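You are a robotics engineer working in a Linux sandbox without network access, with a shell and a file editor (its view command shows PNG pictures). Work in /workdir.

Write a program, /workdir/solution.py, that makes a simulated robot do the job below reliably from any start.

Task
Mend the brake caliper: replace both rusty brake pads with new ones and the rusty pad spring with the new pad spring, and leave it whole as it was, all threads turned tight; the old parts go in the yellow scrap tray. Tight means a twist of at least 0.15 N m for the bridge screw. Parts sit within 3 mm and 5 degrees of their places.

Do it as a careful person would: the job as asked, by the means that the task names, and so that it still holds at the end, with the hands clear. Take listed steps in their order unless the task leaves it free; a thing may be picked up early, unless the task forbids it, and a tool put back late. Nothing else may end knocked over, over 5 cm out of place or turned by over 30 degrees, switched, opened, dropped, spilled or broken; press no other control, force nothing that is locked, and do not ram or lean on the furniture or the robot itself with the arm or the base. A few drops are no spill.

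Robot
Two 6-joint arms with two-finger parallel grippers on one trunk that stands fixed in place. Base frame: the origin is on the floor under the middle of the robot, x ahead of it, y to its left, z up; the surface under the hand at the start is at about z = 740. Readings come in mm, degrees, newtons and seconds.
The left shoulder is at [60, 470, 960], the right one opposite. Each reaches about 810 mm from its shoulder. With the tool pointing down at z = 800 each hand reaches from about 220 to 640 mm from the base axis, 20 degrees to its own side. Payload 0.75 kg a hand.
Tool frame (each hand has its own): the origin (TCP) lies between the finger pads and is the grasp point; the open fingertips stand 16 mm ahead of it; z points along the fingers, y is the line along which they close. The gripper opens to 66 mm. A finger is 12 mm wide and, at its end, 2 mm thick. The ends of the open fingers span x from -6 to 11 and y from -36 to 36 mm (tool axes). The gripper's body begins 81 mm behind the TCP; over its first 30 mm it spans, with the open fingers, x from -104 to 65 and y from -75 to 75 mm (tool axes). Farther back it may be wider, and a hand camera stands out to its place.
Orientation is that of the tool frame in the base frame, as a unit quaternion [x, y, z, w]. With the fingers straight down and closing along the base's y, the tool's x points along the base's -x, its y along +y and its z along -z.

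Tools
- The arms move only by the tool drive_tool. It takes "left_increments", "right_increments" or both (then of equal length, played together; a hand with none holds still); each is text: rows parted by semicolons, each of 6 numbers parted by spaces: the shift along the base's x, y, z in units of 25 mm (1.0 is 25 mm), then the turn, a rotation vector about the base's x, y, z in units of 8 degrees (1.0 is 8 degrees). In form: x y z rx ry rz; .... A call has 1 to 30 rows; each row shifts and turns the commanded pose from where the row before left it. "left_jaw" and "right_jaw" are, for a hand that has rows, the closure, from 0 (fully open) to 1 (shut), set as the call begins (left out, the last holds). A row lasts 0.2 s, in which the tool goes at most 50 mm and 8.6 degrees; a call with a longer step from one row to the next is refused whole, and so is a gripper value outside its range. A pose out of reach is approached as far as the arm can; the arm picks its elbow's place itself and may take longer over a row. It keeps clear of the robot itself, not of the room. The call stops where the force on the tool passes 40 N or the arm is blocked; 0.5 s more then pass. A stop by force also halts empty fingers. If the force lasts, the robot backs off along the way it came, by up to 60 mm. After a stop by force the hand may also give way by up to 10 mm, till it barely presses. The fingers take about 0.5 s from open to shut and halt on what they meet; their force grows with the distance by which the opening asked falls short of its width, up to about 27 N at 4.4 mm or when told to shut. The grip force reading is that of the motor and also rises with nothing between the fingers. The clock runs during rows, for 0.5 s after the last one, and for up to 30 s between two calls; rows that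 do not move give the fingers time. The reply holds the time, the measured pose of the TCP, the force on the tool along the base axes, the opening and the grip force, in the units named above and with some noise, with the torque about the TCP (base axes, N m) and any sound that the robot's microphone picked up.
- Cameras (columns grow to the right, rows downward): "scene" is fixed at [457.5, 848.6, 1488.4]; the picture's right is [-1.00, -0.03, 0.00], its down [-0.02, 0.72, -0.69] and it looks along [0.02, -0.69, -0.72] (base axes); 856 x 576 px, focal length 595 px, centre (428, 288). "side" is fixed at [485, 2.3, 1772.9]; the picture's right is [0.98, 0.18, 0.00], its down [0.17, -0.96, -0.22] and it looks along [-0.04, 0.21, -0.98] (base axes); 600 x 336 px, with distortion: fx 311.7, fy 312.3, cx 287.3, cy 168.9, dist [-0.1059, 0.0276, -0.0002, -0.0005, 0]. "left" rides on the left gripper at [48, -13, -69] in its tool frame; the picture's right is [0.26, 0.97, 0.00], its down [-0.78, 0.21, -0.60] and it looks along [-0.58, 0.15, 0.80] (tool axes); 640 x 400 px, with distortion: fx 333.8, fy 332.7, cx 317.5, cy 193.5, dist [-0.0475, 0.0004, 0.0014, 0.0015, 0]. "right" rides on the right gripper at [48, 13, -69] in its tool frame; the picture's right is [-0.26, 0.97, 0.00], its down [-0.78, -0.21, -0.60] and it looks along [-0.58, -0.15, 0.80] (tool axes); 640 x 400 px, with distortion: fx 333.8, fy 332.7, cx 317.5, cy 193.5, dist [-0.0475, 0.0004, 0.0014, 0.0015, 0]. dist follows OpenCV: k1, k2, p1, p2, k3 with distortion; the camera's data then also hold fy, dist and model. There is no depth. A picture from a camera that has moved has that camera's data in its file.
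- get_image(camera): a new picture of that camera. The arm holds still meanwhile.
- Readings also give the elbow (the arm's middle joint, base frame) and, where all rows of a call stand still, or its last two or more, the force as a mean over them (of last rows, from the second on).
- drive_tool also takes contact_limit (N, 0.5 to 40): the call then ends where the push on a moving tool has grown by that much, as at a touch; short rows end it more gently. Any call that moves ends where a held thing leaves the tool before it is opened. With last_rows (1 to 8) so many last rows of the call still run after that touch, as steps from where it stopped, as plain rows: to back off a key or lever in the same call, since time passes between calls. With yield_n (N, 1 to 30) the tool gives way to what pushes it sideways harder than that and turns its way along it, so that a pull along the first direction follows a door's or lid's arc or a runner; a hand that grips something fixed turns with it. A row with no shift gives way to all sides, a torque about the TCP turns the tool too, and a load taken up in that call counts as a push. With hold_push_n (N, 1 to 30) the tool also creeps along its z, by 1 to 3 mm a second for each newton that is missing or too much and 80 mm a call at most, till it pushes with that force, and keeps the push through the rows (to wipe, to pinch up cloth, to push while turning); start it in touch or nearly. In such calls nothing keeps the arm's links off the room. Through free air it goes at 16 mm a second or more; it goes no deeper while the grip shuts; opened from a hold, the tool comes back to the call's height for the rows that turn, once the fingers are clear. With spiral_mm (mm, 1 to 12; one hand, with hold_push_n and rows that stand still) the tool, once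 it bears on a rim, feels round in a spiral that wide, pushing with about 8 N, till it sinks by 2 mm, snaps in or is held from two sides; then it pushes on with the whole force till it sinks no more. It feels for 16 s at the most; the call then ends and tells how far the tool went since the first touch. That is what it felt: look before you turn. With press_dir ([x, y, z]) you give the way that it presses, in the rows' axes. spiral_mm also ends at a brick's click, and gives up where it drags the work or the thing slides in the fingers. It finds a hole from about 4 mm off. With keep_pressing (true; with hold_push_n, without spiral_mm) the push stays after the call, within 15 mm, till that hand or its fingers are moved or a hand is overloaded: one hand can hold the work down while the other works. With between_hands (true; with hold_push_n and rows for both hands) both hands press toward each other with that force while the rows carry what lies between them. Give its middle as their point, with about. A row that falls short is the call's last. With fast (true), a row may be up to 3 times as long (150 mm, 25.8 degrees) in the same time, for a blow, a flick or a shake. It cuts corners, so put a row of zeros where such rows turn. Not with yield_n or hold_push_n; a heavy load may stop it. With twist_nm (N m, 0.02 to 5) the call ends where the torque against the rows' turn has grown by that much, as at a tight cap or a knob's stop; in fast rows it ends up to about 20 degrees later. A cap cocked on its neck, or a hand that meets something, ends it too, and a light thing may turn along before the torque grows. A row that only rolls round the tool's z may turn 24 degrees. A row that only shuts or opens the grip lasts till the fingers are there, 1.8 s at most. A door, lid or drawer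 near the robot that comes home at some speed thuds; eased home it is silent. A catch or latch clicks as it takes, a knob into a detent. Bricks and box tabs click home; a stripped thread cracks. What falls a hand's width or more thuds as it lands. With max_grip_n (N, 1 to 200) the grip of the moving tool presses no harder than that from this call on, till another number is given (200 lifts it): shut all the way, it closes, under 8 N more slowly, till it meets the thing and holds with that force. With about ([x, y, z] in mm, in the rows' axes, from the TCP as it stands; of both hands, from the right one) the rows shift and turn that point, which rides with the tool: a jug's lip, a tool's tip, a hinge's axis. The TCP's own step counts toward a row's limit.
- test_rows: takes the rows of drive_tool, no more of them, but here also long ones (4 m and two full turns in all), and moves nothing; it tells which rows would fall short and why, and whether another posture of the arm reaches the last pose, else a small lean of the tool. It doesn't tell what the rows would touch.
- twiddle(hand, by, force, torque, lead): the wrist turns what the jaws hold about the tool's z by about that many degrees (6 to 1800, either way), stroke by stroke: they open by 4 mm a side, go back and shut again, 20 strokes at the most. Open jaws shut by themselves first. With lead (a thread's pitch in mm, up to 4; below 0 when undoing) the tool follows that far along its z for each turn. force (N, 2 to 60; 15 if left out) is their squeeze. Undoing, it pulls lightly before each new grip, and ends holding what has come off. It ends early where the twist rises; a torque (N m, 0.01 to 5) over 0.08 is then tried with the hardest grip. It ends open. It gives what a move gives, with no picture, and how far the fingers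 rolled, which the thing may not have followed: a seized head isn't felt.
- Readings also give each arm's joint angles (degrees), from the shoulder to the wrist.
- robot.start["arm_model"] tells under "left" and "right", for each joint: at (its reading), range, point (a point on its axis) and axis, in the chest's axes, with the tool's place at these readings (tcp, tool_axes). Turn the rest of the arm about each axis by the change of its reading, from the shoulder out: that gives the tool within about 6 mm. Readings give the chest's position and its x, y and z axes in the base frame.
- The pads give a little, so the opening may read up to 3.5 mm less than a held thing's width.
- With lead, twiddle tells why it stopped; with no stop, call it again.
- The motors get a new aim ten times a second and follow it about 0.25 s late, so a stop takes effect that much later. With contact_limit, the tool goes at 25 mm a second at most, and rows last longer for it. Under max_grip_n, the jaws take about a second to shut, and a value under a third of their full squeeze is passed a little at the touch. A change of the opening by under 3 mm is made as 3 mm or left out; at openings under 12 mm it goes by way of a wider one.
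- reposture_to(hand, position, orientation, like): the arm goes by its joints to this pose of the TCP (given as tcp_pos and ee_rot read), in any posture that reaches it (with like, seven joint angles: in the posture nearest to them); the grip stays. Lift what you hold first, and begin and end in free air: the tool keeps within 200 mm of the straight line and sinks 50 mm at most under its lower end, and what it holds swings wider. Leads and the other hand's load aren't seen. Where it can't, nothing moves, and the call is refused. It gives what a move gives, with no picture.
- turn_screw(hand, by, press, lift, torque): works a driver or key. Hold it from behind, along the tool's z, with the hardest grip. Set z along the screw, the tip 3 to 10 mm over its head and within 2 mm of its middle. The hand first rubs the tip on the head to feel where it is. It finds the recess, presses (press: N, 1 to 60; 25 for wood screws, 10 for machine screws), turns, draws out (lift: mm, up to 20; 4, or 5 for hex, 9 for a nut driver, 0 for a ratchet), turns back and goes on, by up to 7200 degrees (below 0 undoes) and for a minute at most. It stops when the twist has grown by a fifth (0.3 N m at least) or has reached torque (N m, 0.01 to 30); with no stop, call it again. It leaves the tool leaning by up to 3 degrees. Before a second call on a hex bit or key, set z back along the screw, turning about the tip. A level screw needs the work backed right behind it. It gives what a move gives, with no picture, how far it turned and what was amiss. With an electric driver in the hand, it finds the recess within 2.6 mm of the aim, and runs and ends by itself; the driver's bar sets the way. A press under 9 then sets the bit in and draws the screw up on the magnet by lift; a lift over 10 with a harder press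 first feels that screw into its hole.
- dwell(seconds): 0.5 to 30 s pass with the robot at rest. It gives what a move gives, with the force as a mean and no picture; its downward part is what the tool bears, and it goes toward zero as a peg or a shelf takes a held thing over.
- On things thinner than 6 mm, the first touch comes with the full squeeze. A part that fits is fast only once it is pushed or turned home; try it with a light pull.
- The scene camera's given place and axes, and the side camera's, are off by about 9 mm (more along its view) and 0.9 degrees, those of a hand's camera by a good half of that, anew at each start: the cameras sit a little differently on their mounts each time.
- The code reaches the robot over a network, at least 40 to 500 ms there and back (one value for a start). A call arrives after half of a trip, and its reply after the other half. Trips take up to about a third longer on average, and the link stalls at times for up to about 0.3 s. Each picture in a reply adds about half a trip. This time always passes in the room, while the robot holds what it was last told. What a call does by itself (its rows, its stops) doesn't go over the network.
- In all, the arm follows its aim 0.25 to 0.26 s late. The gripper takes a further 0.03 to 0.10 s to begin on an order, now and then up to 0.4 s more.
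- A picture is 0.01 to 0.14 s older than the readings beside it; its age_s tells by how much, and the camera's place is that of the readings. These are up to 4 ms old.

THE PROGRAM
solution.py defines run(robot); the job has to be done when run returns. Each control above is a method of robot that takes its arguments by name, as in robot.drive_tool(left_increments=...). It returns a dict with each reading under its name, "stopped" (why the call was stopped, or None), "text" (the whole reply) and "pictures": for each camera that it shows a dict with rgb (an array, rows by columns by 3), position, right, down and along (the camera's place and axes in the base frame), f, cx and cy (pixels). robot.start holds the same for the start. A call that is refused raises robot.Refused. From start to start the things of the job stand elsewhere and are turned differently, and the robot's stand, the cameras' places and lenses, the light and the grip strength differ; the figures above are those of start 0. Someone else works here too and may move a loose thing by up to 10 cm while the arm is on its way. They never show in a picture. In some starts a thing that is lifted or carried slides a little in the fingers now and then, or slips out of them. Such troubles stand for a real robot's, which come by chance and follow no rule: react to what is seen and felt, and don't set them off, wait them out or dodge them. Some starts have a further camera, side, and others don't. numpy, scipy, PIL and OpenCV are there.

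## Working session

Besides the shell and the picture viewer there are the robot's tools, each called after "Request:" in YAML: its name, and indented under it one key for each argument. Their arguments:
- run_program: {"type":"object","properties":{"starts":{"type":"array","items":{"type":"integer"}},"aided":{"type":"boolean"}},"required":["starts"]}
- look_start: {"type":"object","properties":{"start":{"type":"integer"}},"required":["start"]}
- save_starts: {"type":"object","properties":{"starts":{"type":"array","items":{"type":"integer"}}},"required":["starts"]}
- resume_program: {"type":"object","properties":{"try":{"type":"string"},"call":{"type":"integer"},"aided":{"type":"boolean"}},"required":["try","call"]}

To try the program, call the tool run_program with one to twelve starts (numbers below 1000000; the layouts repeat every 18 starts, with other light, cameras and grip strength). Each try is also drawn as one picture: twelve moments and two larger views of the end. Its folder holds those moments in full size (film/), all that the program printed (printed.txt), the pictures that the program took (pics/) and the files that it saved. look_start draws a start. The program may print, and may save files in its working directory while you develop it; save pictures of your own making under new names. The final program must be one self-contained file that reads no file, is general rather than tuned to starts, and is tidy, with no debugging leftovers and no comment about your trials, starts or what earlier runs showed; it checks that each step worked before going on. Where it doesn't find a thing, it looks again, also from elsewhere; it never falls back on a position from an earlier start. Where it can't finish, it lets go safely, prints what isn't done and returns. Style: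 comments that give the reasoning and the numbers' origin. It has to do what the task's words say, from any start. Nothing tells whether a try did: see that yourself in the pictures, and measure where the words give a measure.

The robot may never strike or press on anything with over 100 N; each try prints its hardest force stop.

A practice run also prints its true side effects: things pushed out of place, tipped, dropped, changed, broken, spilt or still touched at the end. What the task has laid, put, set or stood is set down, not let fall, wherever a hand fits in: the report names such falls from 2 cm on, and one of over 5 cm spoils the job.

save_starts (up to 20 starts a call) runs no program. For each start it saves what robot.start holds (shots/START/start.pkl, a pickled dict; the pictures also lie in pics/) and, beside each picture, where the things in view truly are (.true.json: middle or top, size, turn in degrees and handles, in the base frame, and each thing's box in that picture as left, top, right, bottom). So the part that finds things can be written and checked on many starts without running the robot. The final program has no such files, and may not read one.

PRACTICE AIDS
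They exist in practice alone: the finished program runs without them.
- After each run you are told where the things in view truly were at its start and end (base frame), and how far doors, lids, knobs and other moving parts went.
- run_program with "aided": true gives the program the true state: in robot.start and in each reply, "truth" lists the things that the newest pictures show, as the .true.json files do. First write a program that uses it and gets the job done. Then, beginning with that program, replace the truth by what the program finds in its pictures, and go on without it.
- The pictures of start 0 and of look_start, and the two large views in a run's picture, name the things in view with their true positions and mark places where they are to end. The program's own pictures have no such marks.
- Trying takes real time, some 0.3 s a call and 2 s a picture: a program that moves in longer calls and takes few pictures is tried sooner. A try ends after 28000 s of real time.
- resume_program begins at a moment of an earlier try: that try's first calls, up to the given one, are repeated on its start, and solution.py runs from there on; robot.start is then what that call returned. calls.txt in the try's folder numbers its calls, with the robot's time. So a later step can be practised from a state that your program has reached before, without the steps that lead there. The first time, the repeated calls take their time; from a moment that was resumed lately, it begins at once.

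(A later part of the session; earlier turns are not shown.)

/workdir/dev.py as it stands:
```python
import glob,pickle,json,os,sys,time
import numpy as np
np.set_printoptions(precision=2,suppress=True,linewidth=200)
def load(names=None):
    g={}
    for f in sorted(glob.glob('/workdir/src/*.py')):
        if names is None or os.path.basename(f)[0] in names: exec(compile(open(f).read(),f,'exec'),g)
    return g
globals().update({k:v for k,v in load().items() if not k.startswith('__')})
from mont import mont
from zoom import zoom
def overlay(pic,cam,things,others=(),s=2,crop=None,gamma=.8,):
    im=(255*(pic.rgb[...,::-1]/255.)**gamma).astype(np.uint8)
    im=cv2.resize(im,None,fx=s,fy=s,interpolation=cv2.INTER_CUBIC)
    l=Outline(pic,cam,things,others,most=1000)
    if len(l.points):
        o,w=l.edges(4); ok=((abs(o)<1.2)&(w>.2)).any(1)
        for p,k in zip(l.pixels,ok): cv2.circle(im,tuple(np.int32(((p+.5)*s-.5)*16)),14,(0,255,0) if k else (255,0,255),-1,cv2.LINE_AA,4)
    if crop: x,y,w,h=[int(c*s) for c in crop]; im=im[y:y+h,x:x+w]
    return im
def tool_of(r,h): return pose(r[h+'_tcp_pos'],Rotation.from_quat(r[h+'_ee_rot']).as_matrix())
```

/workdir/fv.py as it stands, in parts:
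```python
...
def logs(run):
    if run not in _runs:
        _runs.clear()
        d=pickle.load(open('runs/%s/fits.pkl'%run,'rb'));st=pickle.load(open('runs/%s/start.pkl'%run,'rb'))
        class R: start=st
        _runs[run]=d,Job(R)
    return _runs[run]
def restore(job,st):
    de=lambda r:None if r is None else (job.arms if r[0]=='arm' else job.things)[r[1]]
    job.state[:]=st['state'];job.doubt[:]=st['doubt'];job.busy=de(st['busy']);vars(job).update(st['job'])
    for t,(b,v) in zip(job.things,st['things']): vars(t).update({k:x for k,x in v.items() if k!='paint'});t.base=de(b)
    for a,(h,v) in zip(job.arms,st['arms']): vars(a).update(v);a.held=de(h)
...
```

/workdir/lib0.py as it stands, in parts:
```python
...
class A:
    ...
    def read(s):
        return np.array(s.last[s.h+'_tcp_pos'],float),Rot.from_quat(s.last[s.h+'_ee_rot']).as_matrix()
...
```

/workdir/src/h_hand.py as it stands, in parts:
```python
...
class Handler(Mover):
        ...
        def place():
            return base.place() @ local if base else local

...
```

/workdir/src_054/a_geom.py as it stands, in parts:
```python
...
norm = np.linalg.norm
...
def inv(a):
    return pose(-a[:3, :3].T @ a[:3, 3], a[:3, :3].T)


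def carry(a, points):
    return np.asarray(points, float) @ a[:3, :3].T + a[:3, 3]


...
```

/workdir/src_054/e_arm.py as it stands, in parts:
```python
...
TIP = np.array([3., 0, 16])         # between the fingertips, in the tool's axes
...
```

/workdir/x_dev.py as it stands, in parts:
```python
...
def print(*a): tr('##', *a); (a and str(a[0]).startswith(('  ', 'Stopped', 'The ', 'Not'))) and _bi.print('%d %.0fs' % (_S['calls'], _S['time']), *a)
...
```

```bash
cd /workdir && cat > t_lift.py <<'E'
from fv import *
import re
for run in sys.argv[1:]:
    d,job=logs(run);lines=open('runs/%s/trace.txt'%run).read().split('\n')
    for l in lines:
        if re.search(r'shut 2[45]\.',l):
            c=int(l.split()[0]);f=[f for f in d['fits'] if f['call']<=c][-1];restore(job,f['st']);arm=job.arms[f['side']=='right'];C=inv(job.caliper.place())
            xs=[x for x in d['drv'] if c<=x['call']<=c+5];t0=carry(C@arm.place(xs[0]['q']),TIP)
            if abs(t0[1])>20: continue
            bad=any('does not lift' in m and 0<int(m.split()[0])-c<6 for m in lines)
            print(run[4:],c,'BAD' if bad else 'ok ',t0.round(1),*['%s/%.0f'%((carry(C@arm.place(x['q']),TIP)-t0).round(1),(carry(C@arm.place(x['aim']-x['sag']),TIP)-t0)[2]) for x in xs[1:4] if norm(carry(C@arm.place(x['q']),TIP)-t0)<25])
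E
python3 t_lift.py 057_start0 057_start1 057_start6 057_start13 057_start9 057_start15; grep -h -A14 "does not lift" runs/057_start{0,1,9,15}/trace.txt | grep -c xx; for s in 0 1 9 15; do grep -A28 "does not lift" runs/057_start$s/trace.txt | grep "far screw\|lifts" | cut -c1-130; done
```

```text
start0 269 ok  [ -0.9  -0.3 105.4] [-1.   0.6  9.3]/17 [-1.3  0.7 10.5]/26 [-1.1  0.9 12.2]/29
start0 354 BAD [ -0.2  -0.7 104.6] [-0.7  0.8  4.4]/18 [-1.6  0.8  6.3]/23 [-1.7  0.7  6.4]/26
start0 419 ok  [  0.1  -1.  106.6] [-1.6  1.3  8. ]/18 [-1.8  1.6 10.4]/26 [-1.9  1.4 11.3]/29
start0 506 ok  [  0.2  -2.  107. ] [-1.5  1.3  8.7]/18 [-1.4  1.3 10.9]/27
start1 290 ok  [ -0.3   1.4 105. ] [1.  0.7 8.8]/18 [1.4 1.  9.7]/24 [ 2.   1.  12.5]/28
start1 392 BAD [ -0.6  -0.6 105.5] [0.8 0.8 4.2]/17 [1.  0.8 4.7]/21 [1.4 0.8 6.4]/28
start1 455 ok  [ -1.3   0.2 104.5] [0.8 0.8 8.9]/18 [ 2.4  0.9 10.4]/24 [ 2.2  0.8 12. ]/29
start1 544 ok  [ -0.5   1.  105.5] [1.  0.8 9. ]/18 [ 1.9  1.1 11.3]/24
start6 365 ok  [ -0.9  -1.2 105. ] [-0.4  0.9  9.9]/19 [-0.8  1.  10.2]/22 [-1.3  1.2 11. ]/29
start13 335 ok  [ -0.1  -0.9 106.7] [1.  0.8 9.6]/18 [ 1.3  1.  11.2]/28
start13 451 ok  [  0.1   0.1 105.6] [0.5 1.  8.2]/18 [1.7 1.4 8.7]/22 [2.  1.1 9.6]/29
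start13 554 ok  [ -0.8  -2.1 109.2] [0.9 1.8 4.6]/19 [3.3 2.3 9. ]/23 [ 1.5  2.4 12.7]/30
start9 404 ok  [  0.2  -0.1 105.4] [0.8 1.2 8.1]/19 [1.7 1.2 8.8]/22 [ 2.6  1.5 10.2]/26
start9 497 ok  [ -0.3  -0.3 106.7] [1.1 1.6 7.8]/19 [1.7 1.9 8.5]/27 [2.6 1.7 9.7]/30
start9 583 BAD [ -0.3  -0.9 106.5] [0.6 0.7 4.4]/19 [0.7 0.9 4.8]/23 [1.3 1.2 6.3]/24
start9 678 ok  [ -0.7   0.3 108.5] [0.8 1.5 9.8]/19 [ 2.4  1.8 10.4]/23 [ 2.1  2.1 14.1]/31
start15 329 BAD [  0.9   0.1 107.5] [-0.9  1.1  4.2]/19 [-1.5  1.5  5.7]/23 [-1.4  1.4  5.7]/30
start15 414 ok  [  0.9   0.5 105.2] [-1.2  1.   4.5]/20 [-3.1  1.2  9.3]/28 [-2.8  1.3 11.2]/31
start15 508 ok  [  0.1  -1.2 106.6] [-1.   0.7 10.3]/21 [-1.9  0.7 10.7]/28 [-3.  1. 12.]/31
start15 608 ok  [  0.2  -0.7 107.5] [-0.7  0.8  7.8]/20 [-1.4  1.1  7.8]/22 [-2.2  0.9  8.6]/30
0
 374   781   learn#91 p75 l far screw ok 32/1.00 d 0.1/0.1 at [ -0.1 -56.1 111.2] yaw -0 tilt 0 ERR [-0.1 -0.1  0.2] yaw 57 tilt 0
 377   785   learn#93 p76 l far screw ok 43/0.98 d 0.3/0.2 at [ -0.  -56.1 110.9] yaw -0 tilt 0 ERR [-0.  -0.1 -0.1] yaw 57 tilt 0
 387   813   learn#95 p77 l far screw ok 40/0.93 d 0.0/0.2 at [ -0.  -56.1 111.2] yaw -0 tilt 0 ERR [-0.  -0.1  0.2] yaw 50 tilt 0
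 392   820  lifts True
 411   817   learn#96 p82 r far screw ok 27/0.84 d 0.1/0.1 at [ -0.1  56.  111.2] yaw 180 tilt 0 ERR [-0.1  0.   0.2] yaw 31 tilt 
 414   821   learn#98 p83 r far screw ok 37/0.88 d 0.2/0.1 at [ -0.1  56.  111. ] yaw 180 tilt 0 ERR [-0.1  0.   0. ] yaw 31 tilt 
 426   850   learn#100 p84 r far screw ok 34/0.85 d 0.3/0.1 at [ -0.1  56.  111.4] yaw 180 tilt 0 ERR [-0.1 -0.   0.4] yaw -11 til
 431   857  lifts True
 602  1020   learn#117 p99 r far screw ok 34/0.94 d 0.9/0.3 at [  0.   55.8 110.3] yaw -180 tilt 0 ERR [ 0.  -0.2 -0.7] yaw 30 til
 605  1024   learn#119 p100 r far screw ok 39/0.90 d 0.2/0.2 at [ -0.1  55.9 110.4] yaw -180 tilt 0 ERR [-0.1 -0.1 -0.6] yaw 30 ti
 636  1068   learn#121 p101 r far screw ok 42/0.96 d 0.5/0.2 at [ -0.1  55.7 110.7] yaw -180 tilt 0 ERR [-0.1 -0.3 -0.3] yaw -77 t
 641  1075  lifts True
 350   716   learn#65 p57 l far screw ok 33/0.95 d 0.3/0.1 at [ -0.1 -55.9 110.9] yaw 0 tilt 0 ERR [-0.1  0.1 -0.1] yaw -19 tilt 0
 357   723   learn#67 p58 l far screw ok 35/0.92 d 0.1/0.1 at [ -0.1 -56.  110.7] yaw 0 tilt 0 ERR [-0.1 -0.  -0.3] yaw -19 tilt 0
 384   768   learn#69 p59 l far screw ok 41/0.96 d 0.5/0.1 at [ -0.  -55.9 110.7] yaw 0 tilt 0 ERR [-0.   0.1 -0.3] yaw 52 tilt 0
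 391   777  lifts True
```

```bash
cd /workdir && wc -l src/*.py && cat src/i_screw.py
```

```text
   114 src/a_geom.py
    93 src/b_shape.py
   146 src/c_parts.py
   407 src/d_see.py
   253 src/e_arm.py
   135 src/f_cell.py
   273 src/g_move.py
   421 src/h_hand.py
   197 src/i_screw.py
   510 src/j_job.py
  2549 total


# ---------------------------------------------------------------------------------------------
# Turning the screws. At the caliper the arms cannot stand the long hex key upright, but the top
# of each head is six-sided, and fingertips on its flats give about 0.2 N m before they slip.
# ---------------------------------------------------------------------------------------------

TIGHT = .15         # N m, from the task


class Spinner:
    """One hand at one screw, turning about the screw's axis stroke by stroke."""

    OPEN = 24.      # leaves 5 mm on each side of the head

    def __init__(self, job, screw):
        self.job, self.screw, self.flats = job, screw, None
        yaws, point = np.arange(-160, 161, 5), screw.place()[:3, 3] + EZ * 10
        choices = []
        for arm in job.arms:
            for lean in (0, 10, 15, 20, 25, 30, 35):
                tools = np.array([leaning(arm, point, lean, yaw) for yaw in yaws])
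                bad = yaws[np.isinf(arm.strain(tools)) | (arm.rough_joints(tools)[:, 2] < 26)]
                low, high = max([-165, *bad[bad <= 0]]) + 5, min([165, *bad[bad >= 0]]) - 5
                if high - low >= 60:
                    choices.append((high - low - 3 * lean, arm, lean, low, high))
        if not choices:
            raise Trouble("no hand can turn the " + screw.name)
        _, self.arm, self.lean, self.low, self.high = max(choices, key=lambda choice: choice[0])
        self.middle = (self.low + self.high) / 2
        job.use(self.arm)
        self.arm.open_to(self.OPEN)
        for yaw, back in ((self.low / 4, 70), (self.high / 4, 35)):
            self.yaw = yaw
            if self.arm.joints_for(backed(self.tool(yaw), back)) is not None:
                job.travel(self.arm, backed(self.tool(yaw), back))
                job.learn(job.snap(self.arm), self.arm, job.caliper, [job.bridge])

    def rise(self):
        """How far the head stands above its seat."""
        return self.screw.on(self.job.caliper)[2, 3] - HEAD_SEAT

    def tool(self, yaw, press=0):
        """A deep grip, just clear of the bridge, holds best; but the head's lowest 3 mm are round,
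        so for a hard twist the fingertips stay above them (`flats` then says by how much more)."""
        if self.flats is None:
            height = max(1.5, 2.3 + .04 * self.lean - self.rise())
        else:
            height = 4.4 + .03 * self.lean + self.flats
        return leaning(self.arm, self.screw.place()[:3, 3] + EZ * (height - press), self.lean, yaw)

    def swing(self, yaw, pace=7.5, press=0, touching=False):
        """Returns whether the hand got there unstopped."""
        yaws = np.linspace(self.yaw, yaw, int(abs(yaw - self.yaw) / pace) + 2)[1:]
        path = self.arm.path_through([self.tool(each, press) for each in yaws])
        stopped = self.arm.follow(path, touching, 2 * touching)
        self.yaw = yaws[norm(path - self.arm.joints, axis=1).argmin()] if stopped else yaw
        return not stopped

    def come_down(self):
        self.arm.approach(backed(self.tool(self.yaw), 12), 6, 1.5, 3, tries=3)
        self.arm.glide(self.tool(self.yaw), 3)

    def leave(self):
        self.arm.glide(backed(self.tool(self.yaw), 25), 5)

    def look(self):
        """Measures the head's height. Returns whether it stands upright about where believed."""
        picture = self.job.snap(self.arm)
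        self.job.learn(picture, self.arm, self.job.caliper, [self.job.bridge])
        self.job.widen(self.screw, spread((.1, .1, .7), .1))
        return self.job.learn(picture, self.arm, self.screw, count=12, share=.6)

    def holding(self):
        """The head reads 10.5 across its flats and 12 across its corners."""
        return 9.5 < self.arm.gap < 13.5

    def grip(self, yaw):
        if self.swing(yaw):
            self.arm.settle(self.tool(yaw), 1.5, 1)
            self.arm.shut()
        return self.holding()

    def let_go(self, held):
        """After a grip that missed or slid off, the hand finds the head anew."""
        self.arm.open_to(self.OPEN)
        if not held:
            self.leave()
            self.look()
            self.come_down()
        return held

    def turn(self, yaw, pace, press=0):
        return self.swing(yaw, pace, press, True) and self.holding()

    def hard_arc(self, attempt):
        """The ends of a slow stroke on the flats; its place and height change with each attempt."""
        self.flats = (0, -.6, .6)[attempt % 3]
        half = min(36, self.high - self.middle)
        middle = np.clip(self.middle + (0, 20, -20, 40)[attempt % 4], self.low + half, self.high - half)
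        return middle - half, middle + half

    def spin(self, sense, highest=np.inf):
        """Light strokes for about a turn, then a look at the head; sense 1 undoes."""
        self.flats, span = None, self.high - self.low
        first, last = (self.low, self.high)[::sense]
        for _ in range(int(np.ceil(300 / span))):
            if self.rise() > highest:
                break
            # The thread takes only under a light push; aiming 4 mm too deep gives about 2 N.
            press = 4 * (sense < 0 and self.rise() > SCREW_FREE - 1.2)
            if self.let_go(self.grip(first) and self.turn(last, 7.5, press)):
                rise = np.clip(self.rise() + sense * PITCH * span / 360, 0, SCREW_FREE)
                self.screw.local = raised(self.screw.local, rise - self.rise())
        self.swing(self.middle)
        self.look()

    def lifts_out(self):
        """A light pull: a free screw comes up with the hand, a held one lets it rise 5 mm at most."""
        if not self.grip(self.middle):
            return self.let_go(False)
        low = self.arm.place()
        held = not self.arm.glide(raised(low, 13), 3, touching=True) and self.holding()
        rose = self.arm.place()[2, 3] - low[2, 3]
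        self.arm.glide(low if held else self.arm.place(), 3, touching=True)
        return self.let_go(held) and rose > 8.5

    def undo(self, wholly=True):
        """Turns the screw out of its thread, or only half way, so that the bridge can lift by 3 mm."""
        if self.rise() > SCREW_FREE - 1.2 and not self.look():
            return None     # only a screw that has left its thread can lean
        self.come_down()
        self.look()
        for attempt in range(20):
            if self.rise() < 1.2:
                first, last = self.hard_arc(attempt)
                self.let_go(self.grip(first) and self.turn(last, 2.5))
            self.spin(1, np.inf if wholly else 4.3)
            if self.rise() > (SCREW_FREE - 1.2 if wholly else 4) and (not wholly or self.lifts_out()):
                return self.leave()
        raise Trouble("the %s does not come out of its thread" % self.screw.name)

    def centre(self):
        """A screw that came down on its bush's rim leans; a pinch from two sides rights it."""
        self.flats = 0
        self.arm.open_to(32)
        self.come_down()
        for _ in range(4):
            seen = 0
            for yaw in (self.middle - 45, self.middle + 45):
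                self.grip(np.clip(yaw, self.low, self.high))
                self.arm.open_to(32)
                seen += self.look() > 0
            if seen == 2 and self.rise() < SCREW_FREE + 1.3:
                return self.leave()
        raise Trouble("the %s does not drop into its hole" % self.screw.name)

    def twists(self, yaws):
        """Turns on in steps, and after each reads the twist about the screw off the wrist."""
        readings = []
        for yaw in yaws:
            if not self.swing(yaw, 3.1, touching=True) or self.arm.gap < 9.5:
                break
            moment = self.arm.reply[self.arm.side + "_moment"]
            readings.append(-self.arm.place()[:3, 2] @ moment / np.cos(np.radians(self.lean)))
        return readings

    def force_on(self, attempt):
        """Turns the head until the fingers ride over its corners. Returns the twist that took.

        A dry run with open fingers shows the wrist's own friction. The twist peaks briefly at
        each corner and single readings scatter by 0.03 N m, so two in a row are averaged."""
        last, first = self.hard_arc(attempt)
        self.swing(first)
        idle = self.twists(np.linspace(first, last, 7)[1:])
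        loaded = self.twists(np.linspace(first, last, 13)[1:]) if self.grip(first) else []
        self.let_go(self.holding())
        if len(idle) < 6 or len(loaded) < 2:
            return 0.
        return np.convolve(loaded, (.5, .5), "valid").max() - np.mean(idle)

    def tighten(self):
        """Returns whether the twist was confirmed. Each hard stroke adds a little, so they go on
        until three have read a quarter more than is asked, or a weak grip has had twelve."""
        self.come_down()
        self.look()
        twists = []
        for attempt in range(24):
            if max(twists, default=0) < TIGHT / 2:
                self.spin(-1)
            if self.rise() < 1:
                twists.append(self.force_on(attempt))
            if sum(twist >= 1.25 * TIGHT for twist in twists) == 3 or len(twists) == 12:
                self.leave()
                print("  the %s took up to %.2f N m" % (self.screw.name, max(twists)))
                return max(twists) >= TIGHT
        raise Trouble("the %s does not go down its thread" % self.screw.name)
```

```bash
cd /workdir && cat src/j_job.py
```

```text
# ---------------------------------------------------------------------------------------------
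# The job.
# ---------------------------------------------------------------------------------------------

def make_pad(name, plate):
    # The tab is 4.7 thick and stands 12 mm over the deck; the fingertips stop 2.5 mm above that.
    grips = pinches((-4.65, 0, 22.5), EX, 4.5, 10)
    # A pad that lies flat can be stood up by the edges of its tab, or only moved by its body.
    makeshifts = [*all_round([(-4.65, 0, 21), (-4.65, 0, 24)], EY, 27.5, 12, 1),
                  *all_round([(-4.65, 0, 26)], EX, 4.5, 10, 1),
                  *all_round([(0, y, z) for y in (-30, 0, 30) for z in (-22, 3)], EX, 13.5, 12, 2),
                  *all_round([(x, y, -9) for x in (-3, 3) for y in (-25, 25)], EZ, 45.4, 12, 3)]
    return Part(name, pad_shape(plate), plate, 360, 64, grips, makeshifts,
                [(rot_y(90), 25), (rot_y(-90), 30)])


def make_spring(name, paint):
    # By the sides of its hump; across its ends only if it cannot be reached otherwise.
    grips = pinches((0, 0, 3.5), EY, 20, 10) + pinches((0, 0, 4), EX, 37.3, 10, 4)
    # A skew grip turns the spring square to the fingers as they shut.
    makeshifts = [grip for axis, width, skews in ((EY, 20, (0, 15, -15, 28, -28, 40, -40)), (EX, 37.3, (0, 20, -20)))
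                  for skew in skews for slant in (-16, -8, 0, 8, 16) for along in ((-10, 0, 10) if width == 20 else (0,))
                  for grip in pinches(rot_z(90) @ axis * along + EZ * 3, rot_z(skew) @ axis, width,
                                      12 + (skew / 11) ** 2, 1 + abs(skew) / 10 + (slant / 7) ** 2 + width // 30, slant)]
    makeshifts += [*all_round([(0, -9, 6), (0, 9, 6)], EX, 37.3, 10, 2),
                   *all_round([(x, 0, z) for x in (-12, 12) for z in (8, 11)], EY, 18.5, 12, 2),
                   *all_round([(0, -29, .4), (0, 29, .4)], EX, 37.3, 10, 3, (8, 5), 15)]
    # From its back it is taken by one wing and turned until it stands on the other, past upright;
    # let go, it tips over the right way up.
    tilts = [(rot_x(side * angle), angle / 3) for angle in (25, 45, 60, 67, 74) for side in (1, -1)]
    return Part(name, spring_shape(paint), paint, 180, 28, grips, makeshifts, [*tilts, (rot_x(180), 50)])


def make_bridge():
    return Part("bridge", bridge_shape(), YELLOW, 180, 0, pinches((0, 0, 9.5), EX, 25.2, 7), [])


def hinged(angle, tilt=0., lift=0.):
    """The bridge in the caliper's axes: swung about the hinge screw, its far end tilted up, and lifted."""
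    return pose((0, SCREW_SPAN, DECK + lift), rot_z(angle) @ rot_x(-tilt)) @ pose((0, -SCREW_SPAN, 0))


def hinged_aloft(angle):
    """As far up as the hinge's play allows; the loose screw's tip is then 7 mm over its bush."""
    return hinged(angle, 9, 3)


def hinged_at_rest(angle):
    """Beside the caliper, the bridge rocks on the rim of its foot and droops by the same play."""
    return hinged(angle) if abs(wrapped(angle)) < 45 else hinged(angle, -8, 2)


PAD_SEATS = [pose((side * PAD_SEAT, 0, PAD_HEIGHT), rot_z(90 + 90 * side)) for side in (-1, 1)]
SPRING_SEATS = [pose((0, 0, SPRING_SEAT), rot_z(yaw)) for yaw in (0, 180)]
RACK_SLOTS = [pose((x, 0, 36)) for x in (-27, 27)]
SCREW_SEATS = [pose((0, side * SCREW_SPAN, HEAD_SEAT)) for side in (1, -1)]


class Job(Handler):
    def __init__(self, robot):
        self.caliper = Thing("caliper", caliper_shape(), RED, resting(0, 180))
        self.rack = Thing("rack", rack_shape(), BLUE, resting(0, 180))
        self.key = Thing("hex key", key_shape(), GREEN, resting(0, 360))
        self.tray = Thing("scrap tray", tray_shape(), YELLOW, resting(0, 180))
        self.bridge = make_bridge()
        self.screws = self.hinge, self.far_screw = [Thing(name, screw_shape()) for name in ("hinge screw", "far screw")]
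        self.old_pads = [make_pad("rusty pad", RUST) for _ in range(2)]
        self.new_pads = [make_pad("new pad", BLUE) for _ in range(2)]
        self.old_spring, self.new_spring = make_spring("rusty spring", RUST), make_spring("new spring", STEEL)
        self.unsure, self.bridge_stuck, self.retakes = [], False, 6
        for parts, seats in (([self.old_spring, self.new_spring], SPRING_SEATS),
                             (self.old_pads + self.new_pads, PAD_SEATS)):
            for part in parts:
                part.niches += [(self.caliper, seat) for seat in seats]
        for pad in self.new_pads:
            pad.niches += [(self.rack, slot @ pose(rotation=rot_z(yaw))) for slot in RACK_SLOTS for yaw in (0, 180)]
        super().__init__(robot, [self.caliper, self.rack, self.key, self.tray, self.bridge, *self.screws,
                                 *self.old_pads, *self.new_pads, self.old_spring, self.new_spring])

    def steps(self):
        return [("find the parts", self.survey),
                ("undo the far screw", lambda: Spinner(self, self.far_screw).undo()),
                ("loosen the hinge screw", lambda: Spinner(self, self.hinge).undo(wholly=False)),
                ("swing the bridge aside", self.open_bridge),
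                ("scrap the rusty spring", lambda: self.scrap(self.old_spring)),
                ("scrap the first rusty pad", lambda: self.scrap(self.old_pads[0])),
                ("scrap the second rusty pad", lambda: self.scrap(self.old_pads[1])),
                ("fit the first new pad", lambda: self.fit_pad(1)),
                ("fit the second new pad", lambda: self.fit_pad(2)),
                ("fit the new spring", self.fit_spring),
                ("swing the bridge back", self.close_bridge),
                ("drop the far screw into its hole", lambda: Spinner(self, self.far_screw).centre()),
                ("tighten the far screw", lambda: self.tighten(self.far_screw)),
                ("tighten the hinge screw", lambda: self.tighten(self.hinge))]

    def attempt(self, step):
        """Runs a step. After a mishap it frees the hand and begins that step again."""
        for tries_left in range(15, -1, -1):
            try:
                self.free_hand()
                return step()
            except Trouble as trouble:
                if isinstance(trouble, Lost):
                    self.forget(trouble.thing)
                if not tries_left:
                    raise
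                print("  %s; trying again" % trouble)

    def free_hand(self):
        """Sets down what the hand holds, or draws it back from what it is at."""
        arm = self.busy
        if arm and arm.held is self.bridge:
            self.lay_bridge(arm)
        elif arm and arm.held:
            self.check_hold(arm)
            self.put_aside(arm)
        elif arm and self.room(arm.place(), arm.gap, self.scenery()) < 5:
            arm.open_to(max(arm.gap, 20))
            arm.glide(backed(arm.place(), 30), 5)

    def let_down(self):
        """The last resort for a held part: straight down onto whatever is below, and let go."""
        arm = self.busy
        if arm and arm.held:
            for _ in range(25):
                if arm.lower(raised(arm.place(), -12), 6, presses=(2,)) > 6:
                    break
            self.release(arm, None, arm.held.place(), spread(5, 5))

    def withdraw(self):
        """Leaves the hands empty and clear of the work, however the job has ended."""
        for action in (self.free_hand, self.let_down, lambda: self.use(None)):
            try:
                action()
            except Trouble as trouble:
                print("  %s" % trouble)

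    def need(self, thing):
        """Looks for a thing unless its place is known."""
        fallen = isinstance(thing, Part) and thing.last is not None
        if not (thing.known() or (fallen and self.locate(thing)) or self.find(thing, 6 if fallen else 30)):
            raise Trouble("the %s is nowhere to be seen" % thing.name)

    def locate(self, part):
        """Finds a part that has fallen or been moved, whichever way up and wherever it has come to rest."""
        # Rust on rust shows few edges, so there the search is believed; in the caliper only once,
        # since the grip will tell.
        believed = [self.tray, self.caliper][:2 - part.doubted] if part.paint == RUST else []
        part.doubted = True
        self.widen(self.tray, standing(8, 2))   # it is light, and what falls may shift it
        for point in islice(self.leads(part), 5):
            # What shows in the tray may be other scrap that has toppled, so it is tried last.
            for place in sorted(self.whereabouts(part, point), key=self.in_tray):
                self.lay(part, place)
                share = sum(self.inspect(part, 190, bearing) for bearing in (-50, 50))
                if share > .8 or (share and self.inspect(part, 190)):
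                    return True
                if part.base in believed:
                    self.lay(part, place)
                    return True
                self.put(part, None, None, SURE)
        return False

    def lay(self, part, place):
        """Believes a part at a pose: in or on a fixture that it touches, else on the bench."""
        touched = [base for base in (self.caliper, self.rack)
                   if base.shape.clearance(carry(inv(base.place()) @ place, part.shape.spots)).min() < 3]
        base = self.tray if self.in_tray(place) else touched[0] if touched else None
        flat = level(place, [rest for rest, _ in part.stances])
        if base:
            self.put(part, base, inv(base.place()) @ place, spread(2, 3))
        elif abs(place - flat)[2, 3] < 4 and angle_between(place[2, :3], flat[2, :3]) < 6:
            self.put(part, None, flat, upright_doubt(flat, 2, 2) + spread(.4, 1))
        else:
            self.put(part, None, place, spread(2, 3))

    def in_tray(self, place):
        return self.tray.known() and (abs(carry(inv(self.tray.place()), place[:3, 3])) < (72, 97, 55)).all()

    def seated(self, part, seats):
        """Whether a part sits within the task's 3 mm and 5 degrees, less what the pictures may err."""
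        if part.base is not self.caliper:
            return False
        misses = [change_between(seat, part.on(self.caliper)) for seat in seats]
        return any(norm(miss[:3]) < 2.7 and norm(miss[3:]) < 4.3 for miss in misses)

    def survey(self):
        for arm in self.arms:
            self.learn_fingers(Picture(self.robot.start["pictures"][arm.side]), arm)
        for arm in self.arms:
            self.go(arm, PARKED)
        for part, seat in [(self.bridge, hinged(0)), *zip(self.screws, SCREW_SEATS),
                           *zip(self.old_pads, PAD_SEATS), (self.old_spring, SPRING_SEATS[0])]:
            self.put(part, self.caliper, seat, SURE)
        self.need(self.caliper)
        # Its two ends are alike. The one nearer to a shoulder is to be the hinge, and is called +y.
        places = [self.caliper.place() @ pose(rotation=rot_z(yaw)) for yaw in (0, 180)]
        place = min(places, key=lambda each: min(norm((each @ SCREW_SEATS[0])[:3, 3] - arm.shoulder)
                                                 for arm in self.arms))
        self.put(self.caliper, None, level(place, self.caliper.rests), standing(10, 3))
        # Views from several sides tell each arm's joint errors apart.
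        for arm in sorted(self.arms, key=lambda each: each is not self.busy):
            seen = [self.inspect(self.caliper, distance, bearing, [arm], [self.bridge])
                    for distance, bearing in ((300, 0), (230, -70), (200, 70), (180, 140), (180, -130))]
            if np.count_nonzero(seen) < 2:
                raise Lost(self.caliper, "does not show to the %s hand" % arm.side)
        for pad, slot in zip(self.new_pads, RACK_SLOTS):
            self.put(pad, self.rack, slot, SURE)
        self.need(self.rack)
        self.sort_out(self.rack, self.new_pads, 200, spread(.4, .4), spread((.7, 1.5, .5), 1))
        # The key is only kept clear of. Its block is as grey as the bench; two holes show which way it runs.
        if self.key.known() or self.find(self.key, tries=8):
            self.sort_out(self.key, [self.key], 270, standing(2, 4), standing(2, 3))
            self.inspect(self.key, 270)
        self.need(self.new_spring)
        self.need(self.tray)
        self.floor = BENCH

    def sort_out(self, fixture, things, distance, play, doubt):
        """Tells which way round things stand that look much alike either way, by which outline fits better."""
        agreed = np.zeros((len(things), 2))
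        for bearing in (-60, 60):
            self.inspect(fixture, distance, bearing)
            arm = self.busy
            picture = self.snap(arm)
            for k, flip in np.ndindex(agreed.shape):
                thing, place = things[k], things[k].place() @ pose(rotation=rot_z(180 * flip))
                agreed[k, flip] += fit(picture, arm.camera(), [(thing.shape, place)], self.scenery(arm, [thing]),
                                       play, place[:3, 3]).count
        for thing, flip in zip(things, agreed.argmax(1)):
            self.put(thing, thing.base, thing.local @ motion(thing.errors) @ pose(rotation=rot_z(180 * flip)), doubt)

    def take(self, part, places, lift, care=1., extra=0.):
        """Gets a part into a hand that can bring it to one of the places, by way of the bench if need be."""
        for _ in range(6):
            self.need(part)
            cost, arm, grip, relay = self.plan(part, places, lift, care, extra)
            if np.isinf(cost):
                if not self.any_grips(part) and self.overhang(self.bridge.on(self.caliper), part) > 3:
                    self.open_bridge(part)
                self.bring_out(part)
                continue
            self.pick(arm, part, grip)
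            if relay is None:
                return arm
            self.set_down(arm, None, relay)
        raise Trouble("no good grip on the " + part.name)

    def see_bridge(self):
        """Makes sure where the bridge is. If it has slipped or been struck, it has only swung about its screw."""
        if self.bridge.known() and self.inspect(self.bridge, 180, 70):
            return
        self.forget(self.bridge)
        witnesses = self.witnesses(self.hinge.place()[:3, 3])
        local = max(map(hinged_at_rest, range(-180, 180, 3)),
                    key=lambda each: presence(witnesses, self.bridge.shape, YELLOW, self.caliper.place() @ each))
        self.put(self.bridge, self.caliper, local, spread(3, 4))
        if not sum(self.inspect(self.bridge, 200, bearing) for bearing in (-50, 50)):
            raise Lost(self.bridge, "does not show on its screw")

    def swing_bridge(self, goals, extra=0.):
        """Lifts the bridge and swings it to whichever of these angles suits an arm best. Returns that arm."""
        bridge, start = self.bridge, yaw_of(self.bridge.on(self.caliper))
        arcs = [np.linspace(start, goal, int(abs(goal - start) / 4) + 2) for goal in goals]
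        places = [self.caliper.place() @ np.array([*map(hinged_aloft, arc), hinged_at_rest(arc[-1])]) for arc in arcs]
        costs = np.array([self.strains(bridge.grips, each, 0).max(1) + len(each) / 25 for each in places])
        costs += self.taking(bridge, bridge.grips)[:, 0] / 2 + np.reshape(extra, (-1, 1, 1))
        _, index = cheapest(costs, lambda k, a, g: self.clear(bridge, places[k][-1], bridge.grips[g]))
        if index is None:
            raise Lost(bridge, "lies where no hand can swing it")
        arc, arm, grip = arcs[index[0]], self.arms[index[1]], bridge.grips[index[2]]
        self.put(self.far_screw, bridge, raised(SCREW_SEATS[1], -DECK), SURE)
        self.grasp(arm, bridge, grip)
        tools = [self.carrying(arm, self.caliper.place() @ hinged_aloft(angle)) for angle in arc]
        for press in (1, 3, 5):
            arm.glide(raised(tools[0], press), 2, touching=True)
            if arm.miss(tools[0])[2] < 1:
                break
        if arm.miss(tools[0])[2] > 3.5:
            raise Stuck("the bridge does not lift")
        # The push upward is kept, since the arm sags as it moves on.
        arm.follow(arm.path_through([raised(tool, 1.5) for tool in tools[1:]]), touching=True)
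        if norm(arm.miss(tools[-1])[:2]) > 8:
            raise Trouble("the bridge does not swing freely")
        return arm

    def lay_bridge(self, arm):
        """Lets the bridge down at the angle that it has."""
        local = hinged_at_rest(yaw_of(self.bridge.on(self.caliper)))
        arm.lower(self.carrying(arm, self.caliper.place() @ local), 2, presses=(0, 2))
        self.release(arm, self.caliper, local, spread(2, 3))

    def overhang(self, local, part):
        """A cost for how far the bridge, in this pose, stands in the way of a hand that comes for a part."""
        points = carry(self.caliper.place() @ local, self.bridge.shape.spots[::5])
        return 10 * max(0, 1 - norm((points - part.place()[:3, 3])[:, :2], axis=1).min() / 90)

    def open_bridge(self, part=None):
        """Swings the bridge off the window, and out of the way of a part; at first that is the new spring.

        It is not carried off, since its loose screws would scatter if it slipped. From 135
        degrees on it leaves 8 mm beside the pads."""
        self.see_bridge()
        if self.bridge_stuck and self.bridge_seated():
            # It did not lift before, so a screw may not be out far enough.
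            self.stand_far_screw()
            Spinner(self, self.far_screw).undo()
            Spinner(self, self.hinge).undo(wholly=False)
        goals, self.bridge_stuck = [sense * angle for sense in (1, -1) for angle in range(140, 221, 20)], True
        arm = self.swing_bridge(goals, [self.overhang(hinged(goal), part or self.new_spring) for goal in goals])
        self.bridge_stuck = False
        self.lay_bridge(arm)
        self.see_bridge()
        if abs(yaw_of(self.bridge.on(self.caliper))) < 130:
            raise Trouble("the bridge is still near the window")

    def tray_places(self, part, strays):
        """Poses on the tray's floor, 12 mm from its wall, and a cost for each: scrap goes near the wall,
        which leaves room for the rest, and keeps 15 mm from other scrap."""
        spots = np.array([pose((x, y, TRAY_FLOOR - BENCH), rot_z(yaw)) for x in range(-48, 49, 16)
                          for y in range(-72, 73, 18) for yaw in range(0, 360, 20)])
        places = np.concatenate([spots @ flat for flat in part.flats])
        points = np.array([carry(place, part.shape.spots[::8])[:, :2] for place in places])
        inside = (abs(points) < (63, 88)).all((1, 2))
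        taken = np.vstack([[1000, 0, 0], *strays, *(carry(other.on(self.tray), other.shape.spots[::3])
                                                    for other in self.things
                                                    if other.base is self.tray and other is not part)])
        crowding = (1 - KDTree(taken[:, :2]).query(points[inside])[0].min(1) / 15).clip(0)
        return self.tray.place() @ places[inside], 30 * crowding + .5 - abs(places[inside, 0, 3]) / 100

    def check_tray(self, picture, arm):
        """From too near for its outline, the tray's paint has to show where it should, or it is looked
        for anew. Returns points on its floor where scrap lies that has been moved or has toppled."""
        rays = picture.rays(picture.grid.reshape(-1, 2))
        paints = first_hit(arm.camera(), rays, self.scenery(arm))[1].reshape(picture.grid.shape[:2])
        yellow, rusty = picture.paint[[YELLOW, RUST], 2::4, 2::4] > .5
        expected, plain = paints == YELLOW, ~rusty & ~np.isin(paints, (RUST, DIM))
        if (expected & yellow & plain).sum() < .7 * ((expected | yellow) & plain).sum():
            self.forget(self.tray)
            self.need(self.tray)
            return ()
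        rays = rays[ndimage.binary_erosion(expected & rusty, iterations=2).ravel()]
        return carry(inv(self.tray.place()), on_plane(arm.camera(), rays, BENCH + TRAY_FLOOR + 3))

    def scrap(self, part):
        self.need(self.tray)
        self.need(part)
        if part.base is self.tray and not part.dropped:
            return
        if not self.inspect(self.tray, 300):
            raise Lost(self.tray, "is not where it was")
        # A held part hides much of the tray, so the empty hand looks into it as well.
        strays = [*self.check_tray(self.snap(self.busy), self.busy),
                  *(carry(inv(self.tray.place()), snag) for snag in self.snags)]
        places, extra = self.tray_places(part, strays)
        if part.base is self.tray:
            # It fell in, and may lean on the wall or on other scrap: it is laid down like the rest.
            self.retakes -= 1
            if self.retakes < 0 or np.isinf(self.plan(part, places, 50)[0]):
                return self.unsure.append("the %s fell into the tray and was left as it lay" % part.name)
        arm = self.take(part, places, 50, extra=extra)
        place = self.best_place(arm, places, 50, extra)
        self.bring_over(arm, place, 50)
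        places, extra = self.tray_places(part, [*strays, *self.check_tray(self.check_hold(arm, self.tray), arm)])
        place = self.best_place(arm, places, 50, extra + norm(places - place, axis=(1, 2)) / 100)
        self.set_down(arm, self.tray, inv(self.tray.place()) @ place)

    def fit_pad(self, count):
        """Sees to it that so many new pads are seated."""
        for pad in self.new_pads:
            self.need(pad)
        pads = [pad for pad in self.new_pads if not self.seated(pad, PAD_SEATS)]
        if len(pads) <= 2 - count:
            return
        places = self.caliper.place() @ np.array(
            [seat for seat in PAD_SEATS if not any(self.seated(pad, [seat]) for pad in self.new_pads)])
        # A pad that has gone astray comes first; else the pairing that strains the arms least.
        pads.sort(key=lambda pad: (pad.base is not self.caliper, pad.base is self.rack))
        if len(pads) == 2 and pads[0].base is self.rack:
            costs = [sum(self.plan(pad, place[None], pad.draw, 2)[0] for pad, place in zip(order, places))
                     for order in (pads, pads[::-1])]
            pads, places = pads[::1 if costs[0] < costs[1] else -1], places[:1]
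        arm = self.take(pads[0], places, pads[0].draw, 2)
        seat = self.hover(arm, places, 70)
        # The window is 2 mm longer than the pad; the slot beside the disc 1.5 mm wider.
        out = EX * np.sign(seat[0, 3])
        self.corner_first(arm, seat, EY, 41, 52, 10, [
            (6, -4.5, -3.5 * out, 1), (-7, -4.5, -3.5 * out, 1), (-7, 4.5, 3 * out, 1), (-10, 5.5, 3 * out, .3),
            (-16, 3.5, 3 * out, 0), (-30, 1, 3 * out, 0), (-48, 0, out, 0)])
        self.seat(arm, seat)

    def fit_spring(self):
        self.need(self.new_spring)
        if self.seated(self.new_spring, SPRING_SEATS):
            return
        places = self.caliper.place() @ np.array(SPRING_SEATS)
        arm = self.take(self.new_spring, places, 28, 2)
        seat = self.hover(arm, places, 35)
        # It passes between the tabs, 18 mm above its seat, with 1.8 mm to spare on either side.
        self.corner_first(arm, seat, EX, 19, 18, 15, [
            (5, -3.5, ORIGIN, 1), (-5, -3.5, ORIGIN, 1), (-5, 4, ORIGIN, 1), (-9, 3.5, ORIGIN, 0)])
        arm.settle(self.carrying(arm, raised(self.caliper.place() @ seat, 9)), 1, 2)
        self.seat(arm, seat)

    def hover(self, arm, places, height):
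        """Brings the held part over the seat that suits its grip, by way of a place from which both
        show well. Returns that seat in the caliper's axes."""
        seat = inv(self.caliper.place()) @ self.best_place(arm, places, height)
        for back in (45, 0):
            tool = backed(self.carrying(arm, raised(self.caliper.place() @ seat, height)), back)
            if arm.joints_for(tool) is not None:
                self.travel(arm, tool)
                self.check_hold(arm, self.caliper)
        self.best_place(arm, self.caliper.place() @ seat[None], height)     # it may have slid on the way
        return seat

    def corner_first(self, arm, seat, along, half, rim, tilt, stages):
        """Enters a close opening with one lower corner, then slides to that end and levels out.

        The arm's aim scatters by more than the play, but a tilted part has several mm of it.
        Each stage gives that corner's height over the rim, its shift toward its own end, a
        further shift, and the share of the tilt that is left. All is in the caliper's axes."""
        def tool(end, height, shift, aside, tilted):
            corner = seat[:3, 3] + end * half + bottom
            local = turned(seat, np.cross(EZ, end) * tilt * tilted, corner)
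            return self.carrying(arm, self.caliper.place() @ shifted(local, end * shift + aside + EZ * (rim + height)))

        bottom = EZ * arm.held.shape.corners[:, 2].min()
        ends = sorted((along, -along), key=lambda each: arm.strain(tool(each, *stages[0])))
        if arm.strain(tool(ends[1], *stages[0])) > 6:
            ends[1] = ends[0]
        for end in (ends[0], ends[0], ends[1]):
            arm.glide(tool(end, *stages[0]), 5)
            arm.settle(tool(end, *stages[0]), 1.2, 2, carry(arm.held.on(arm), bottom))
            self.check_hold(arm, self.caliper)
            lowest = carry(arm.held.on(arm), bottom)
            arm.settle(tool(end, *stages[0]), 1.2, 2, lowest)
            if all(arm.lower(tool(end, *stage), 2.5, lowest, (0, 3)) < 3.5 for stage in stages[1:]):
                return
            arm.glide(raised(arm.place(), arm.miss(tool(end, *stages[0]))[2] + 10), 4)
            self.check_hold(arm, self.caliper)
        raise Trouble("the %s does not go into the caliper" % arm.held.name)

    def seat(self, arm, seat):
        """Lowers the part until it bears."""
        part = arm.held
        high = arm.lower(self.carrying(arm, self.caliper.place() @ seat), 1)
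        if high > 5:
            arm.glide(raised(arm.place(), part.draw), 4)
            raise Trouble("the %s does not reach its seat" % part.name)
        self.leave_in(arm, seat)

    def leave_in(self, arm, seat):
        """Lets the part go, and measures how it sits."""
        part = arm.held
        self.release(arm, self.caliper, seat, spread(1.5, 2.5))
        if not sum([self.sees(arm, part, .3), self.inspect(part, 170, 60, [arm])]):
            raise Lost(part, "does not show in its seat")
        if not self.seated(part, [seat]):
            raise Trouble("the %s sits askew" % part.name)

    def close_bridge(self):
        self.see_bridge()
        if not self.bridge_seated():
            arm = self.swing_bridge((-360, 0, 360))

            def tool(*posture):
                return self.carrying(arm, self.caliper.place() @ hinged(*posture))

            self.check_hold(arm, self.caliper)
            arm.approach(tool(0, 7, 3), 2, .8, 1.5, tries=3)
            arm.lower(tool(0), 1, presses=(1, 3))
            # Its hollow foot goes over a bush 4 mm high with 0.5 mm of play; a degree is 2 mm there.
            angles = np.outer((1, 1.5, 2), np.sin(np.radians(range(30, 361, 30)))).ravel()
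            arm.follow(arm.path_through([tool(angle, -1, -3) for angle in angles]), touching=True)
            self.release(arm, self.caliper, hinged(0), spread(1.5, 2))
            if not (self.sees(arm, self.bridge, .3) + self.inspect(self.bridge, 170, 90, [arm])
                    and self.bridge_seated()):
                raise Trouble("the bridge does not sit down")
        self.put(self.bridge, self.caliper, hinged(0), spread(.5, .5))
        self.stand_far_screw()

    def bridge_seated(self):
        """Whether both feet are down; on top of its bush, one would stand 4 mm high."""
        feet = carry(self.bridge.on(self.caliper) @ inv(hinged(0)), [seat[:3, 3] for seat in SCREW_SEATS])
        return self.seated(self.bridge, [hinged(0)]) and feet[:, 2].max() < HEAD_SEAT + 2.3

    def stand_far_screw(self):
        """With the bridge down, the far screw stands loose on its thread."""
        self.put(self.far_screw, self.caliper, raised(SCREW_SEATS[1], SCREW_FREE), spread(.3, 1))

    def tighten(self, screw):
        if not Spinner(self, screw).tighten():
            self.unsure.append("the twist on the %s read too low" % screw.name)


def run(robot):
    job = Job(robot)
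    steps = job.steps()
    try:
        while steps:
            print(steps[0][0])
            job.attempt(steps[0][1])
            steps.pop(0)
        print("Not done: %s." % "; ".join(job.unsure) if job.unsure else "The caliper is mended.")
    except Trouble as trouble:
        print("Stopped, since %s. Not done: %s." % (trouble, "; ".join(name for name, _ in steps)))
    job.withdraw()
```

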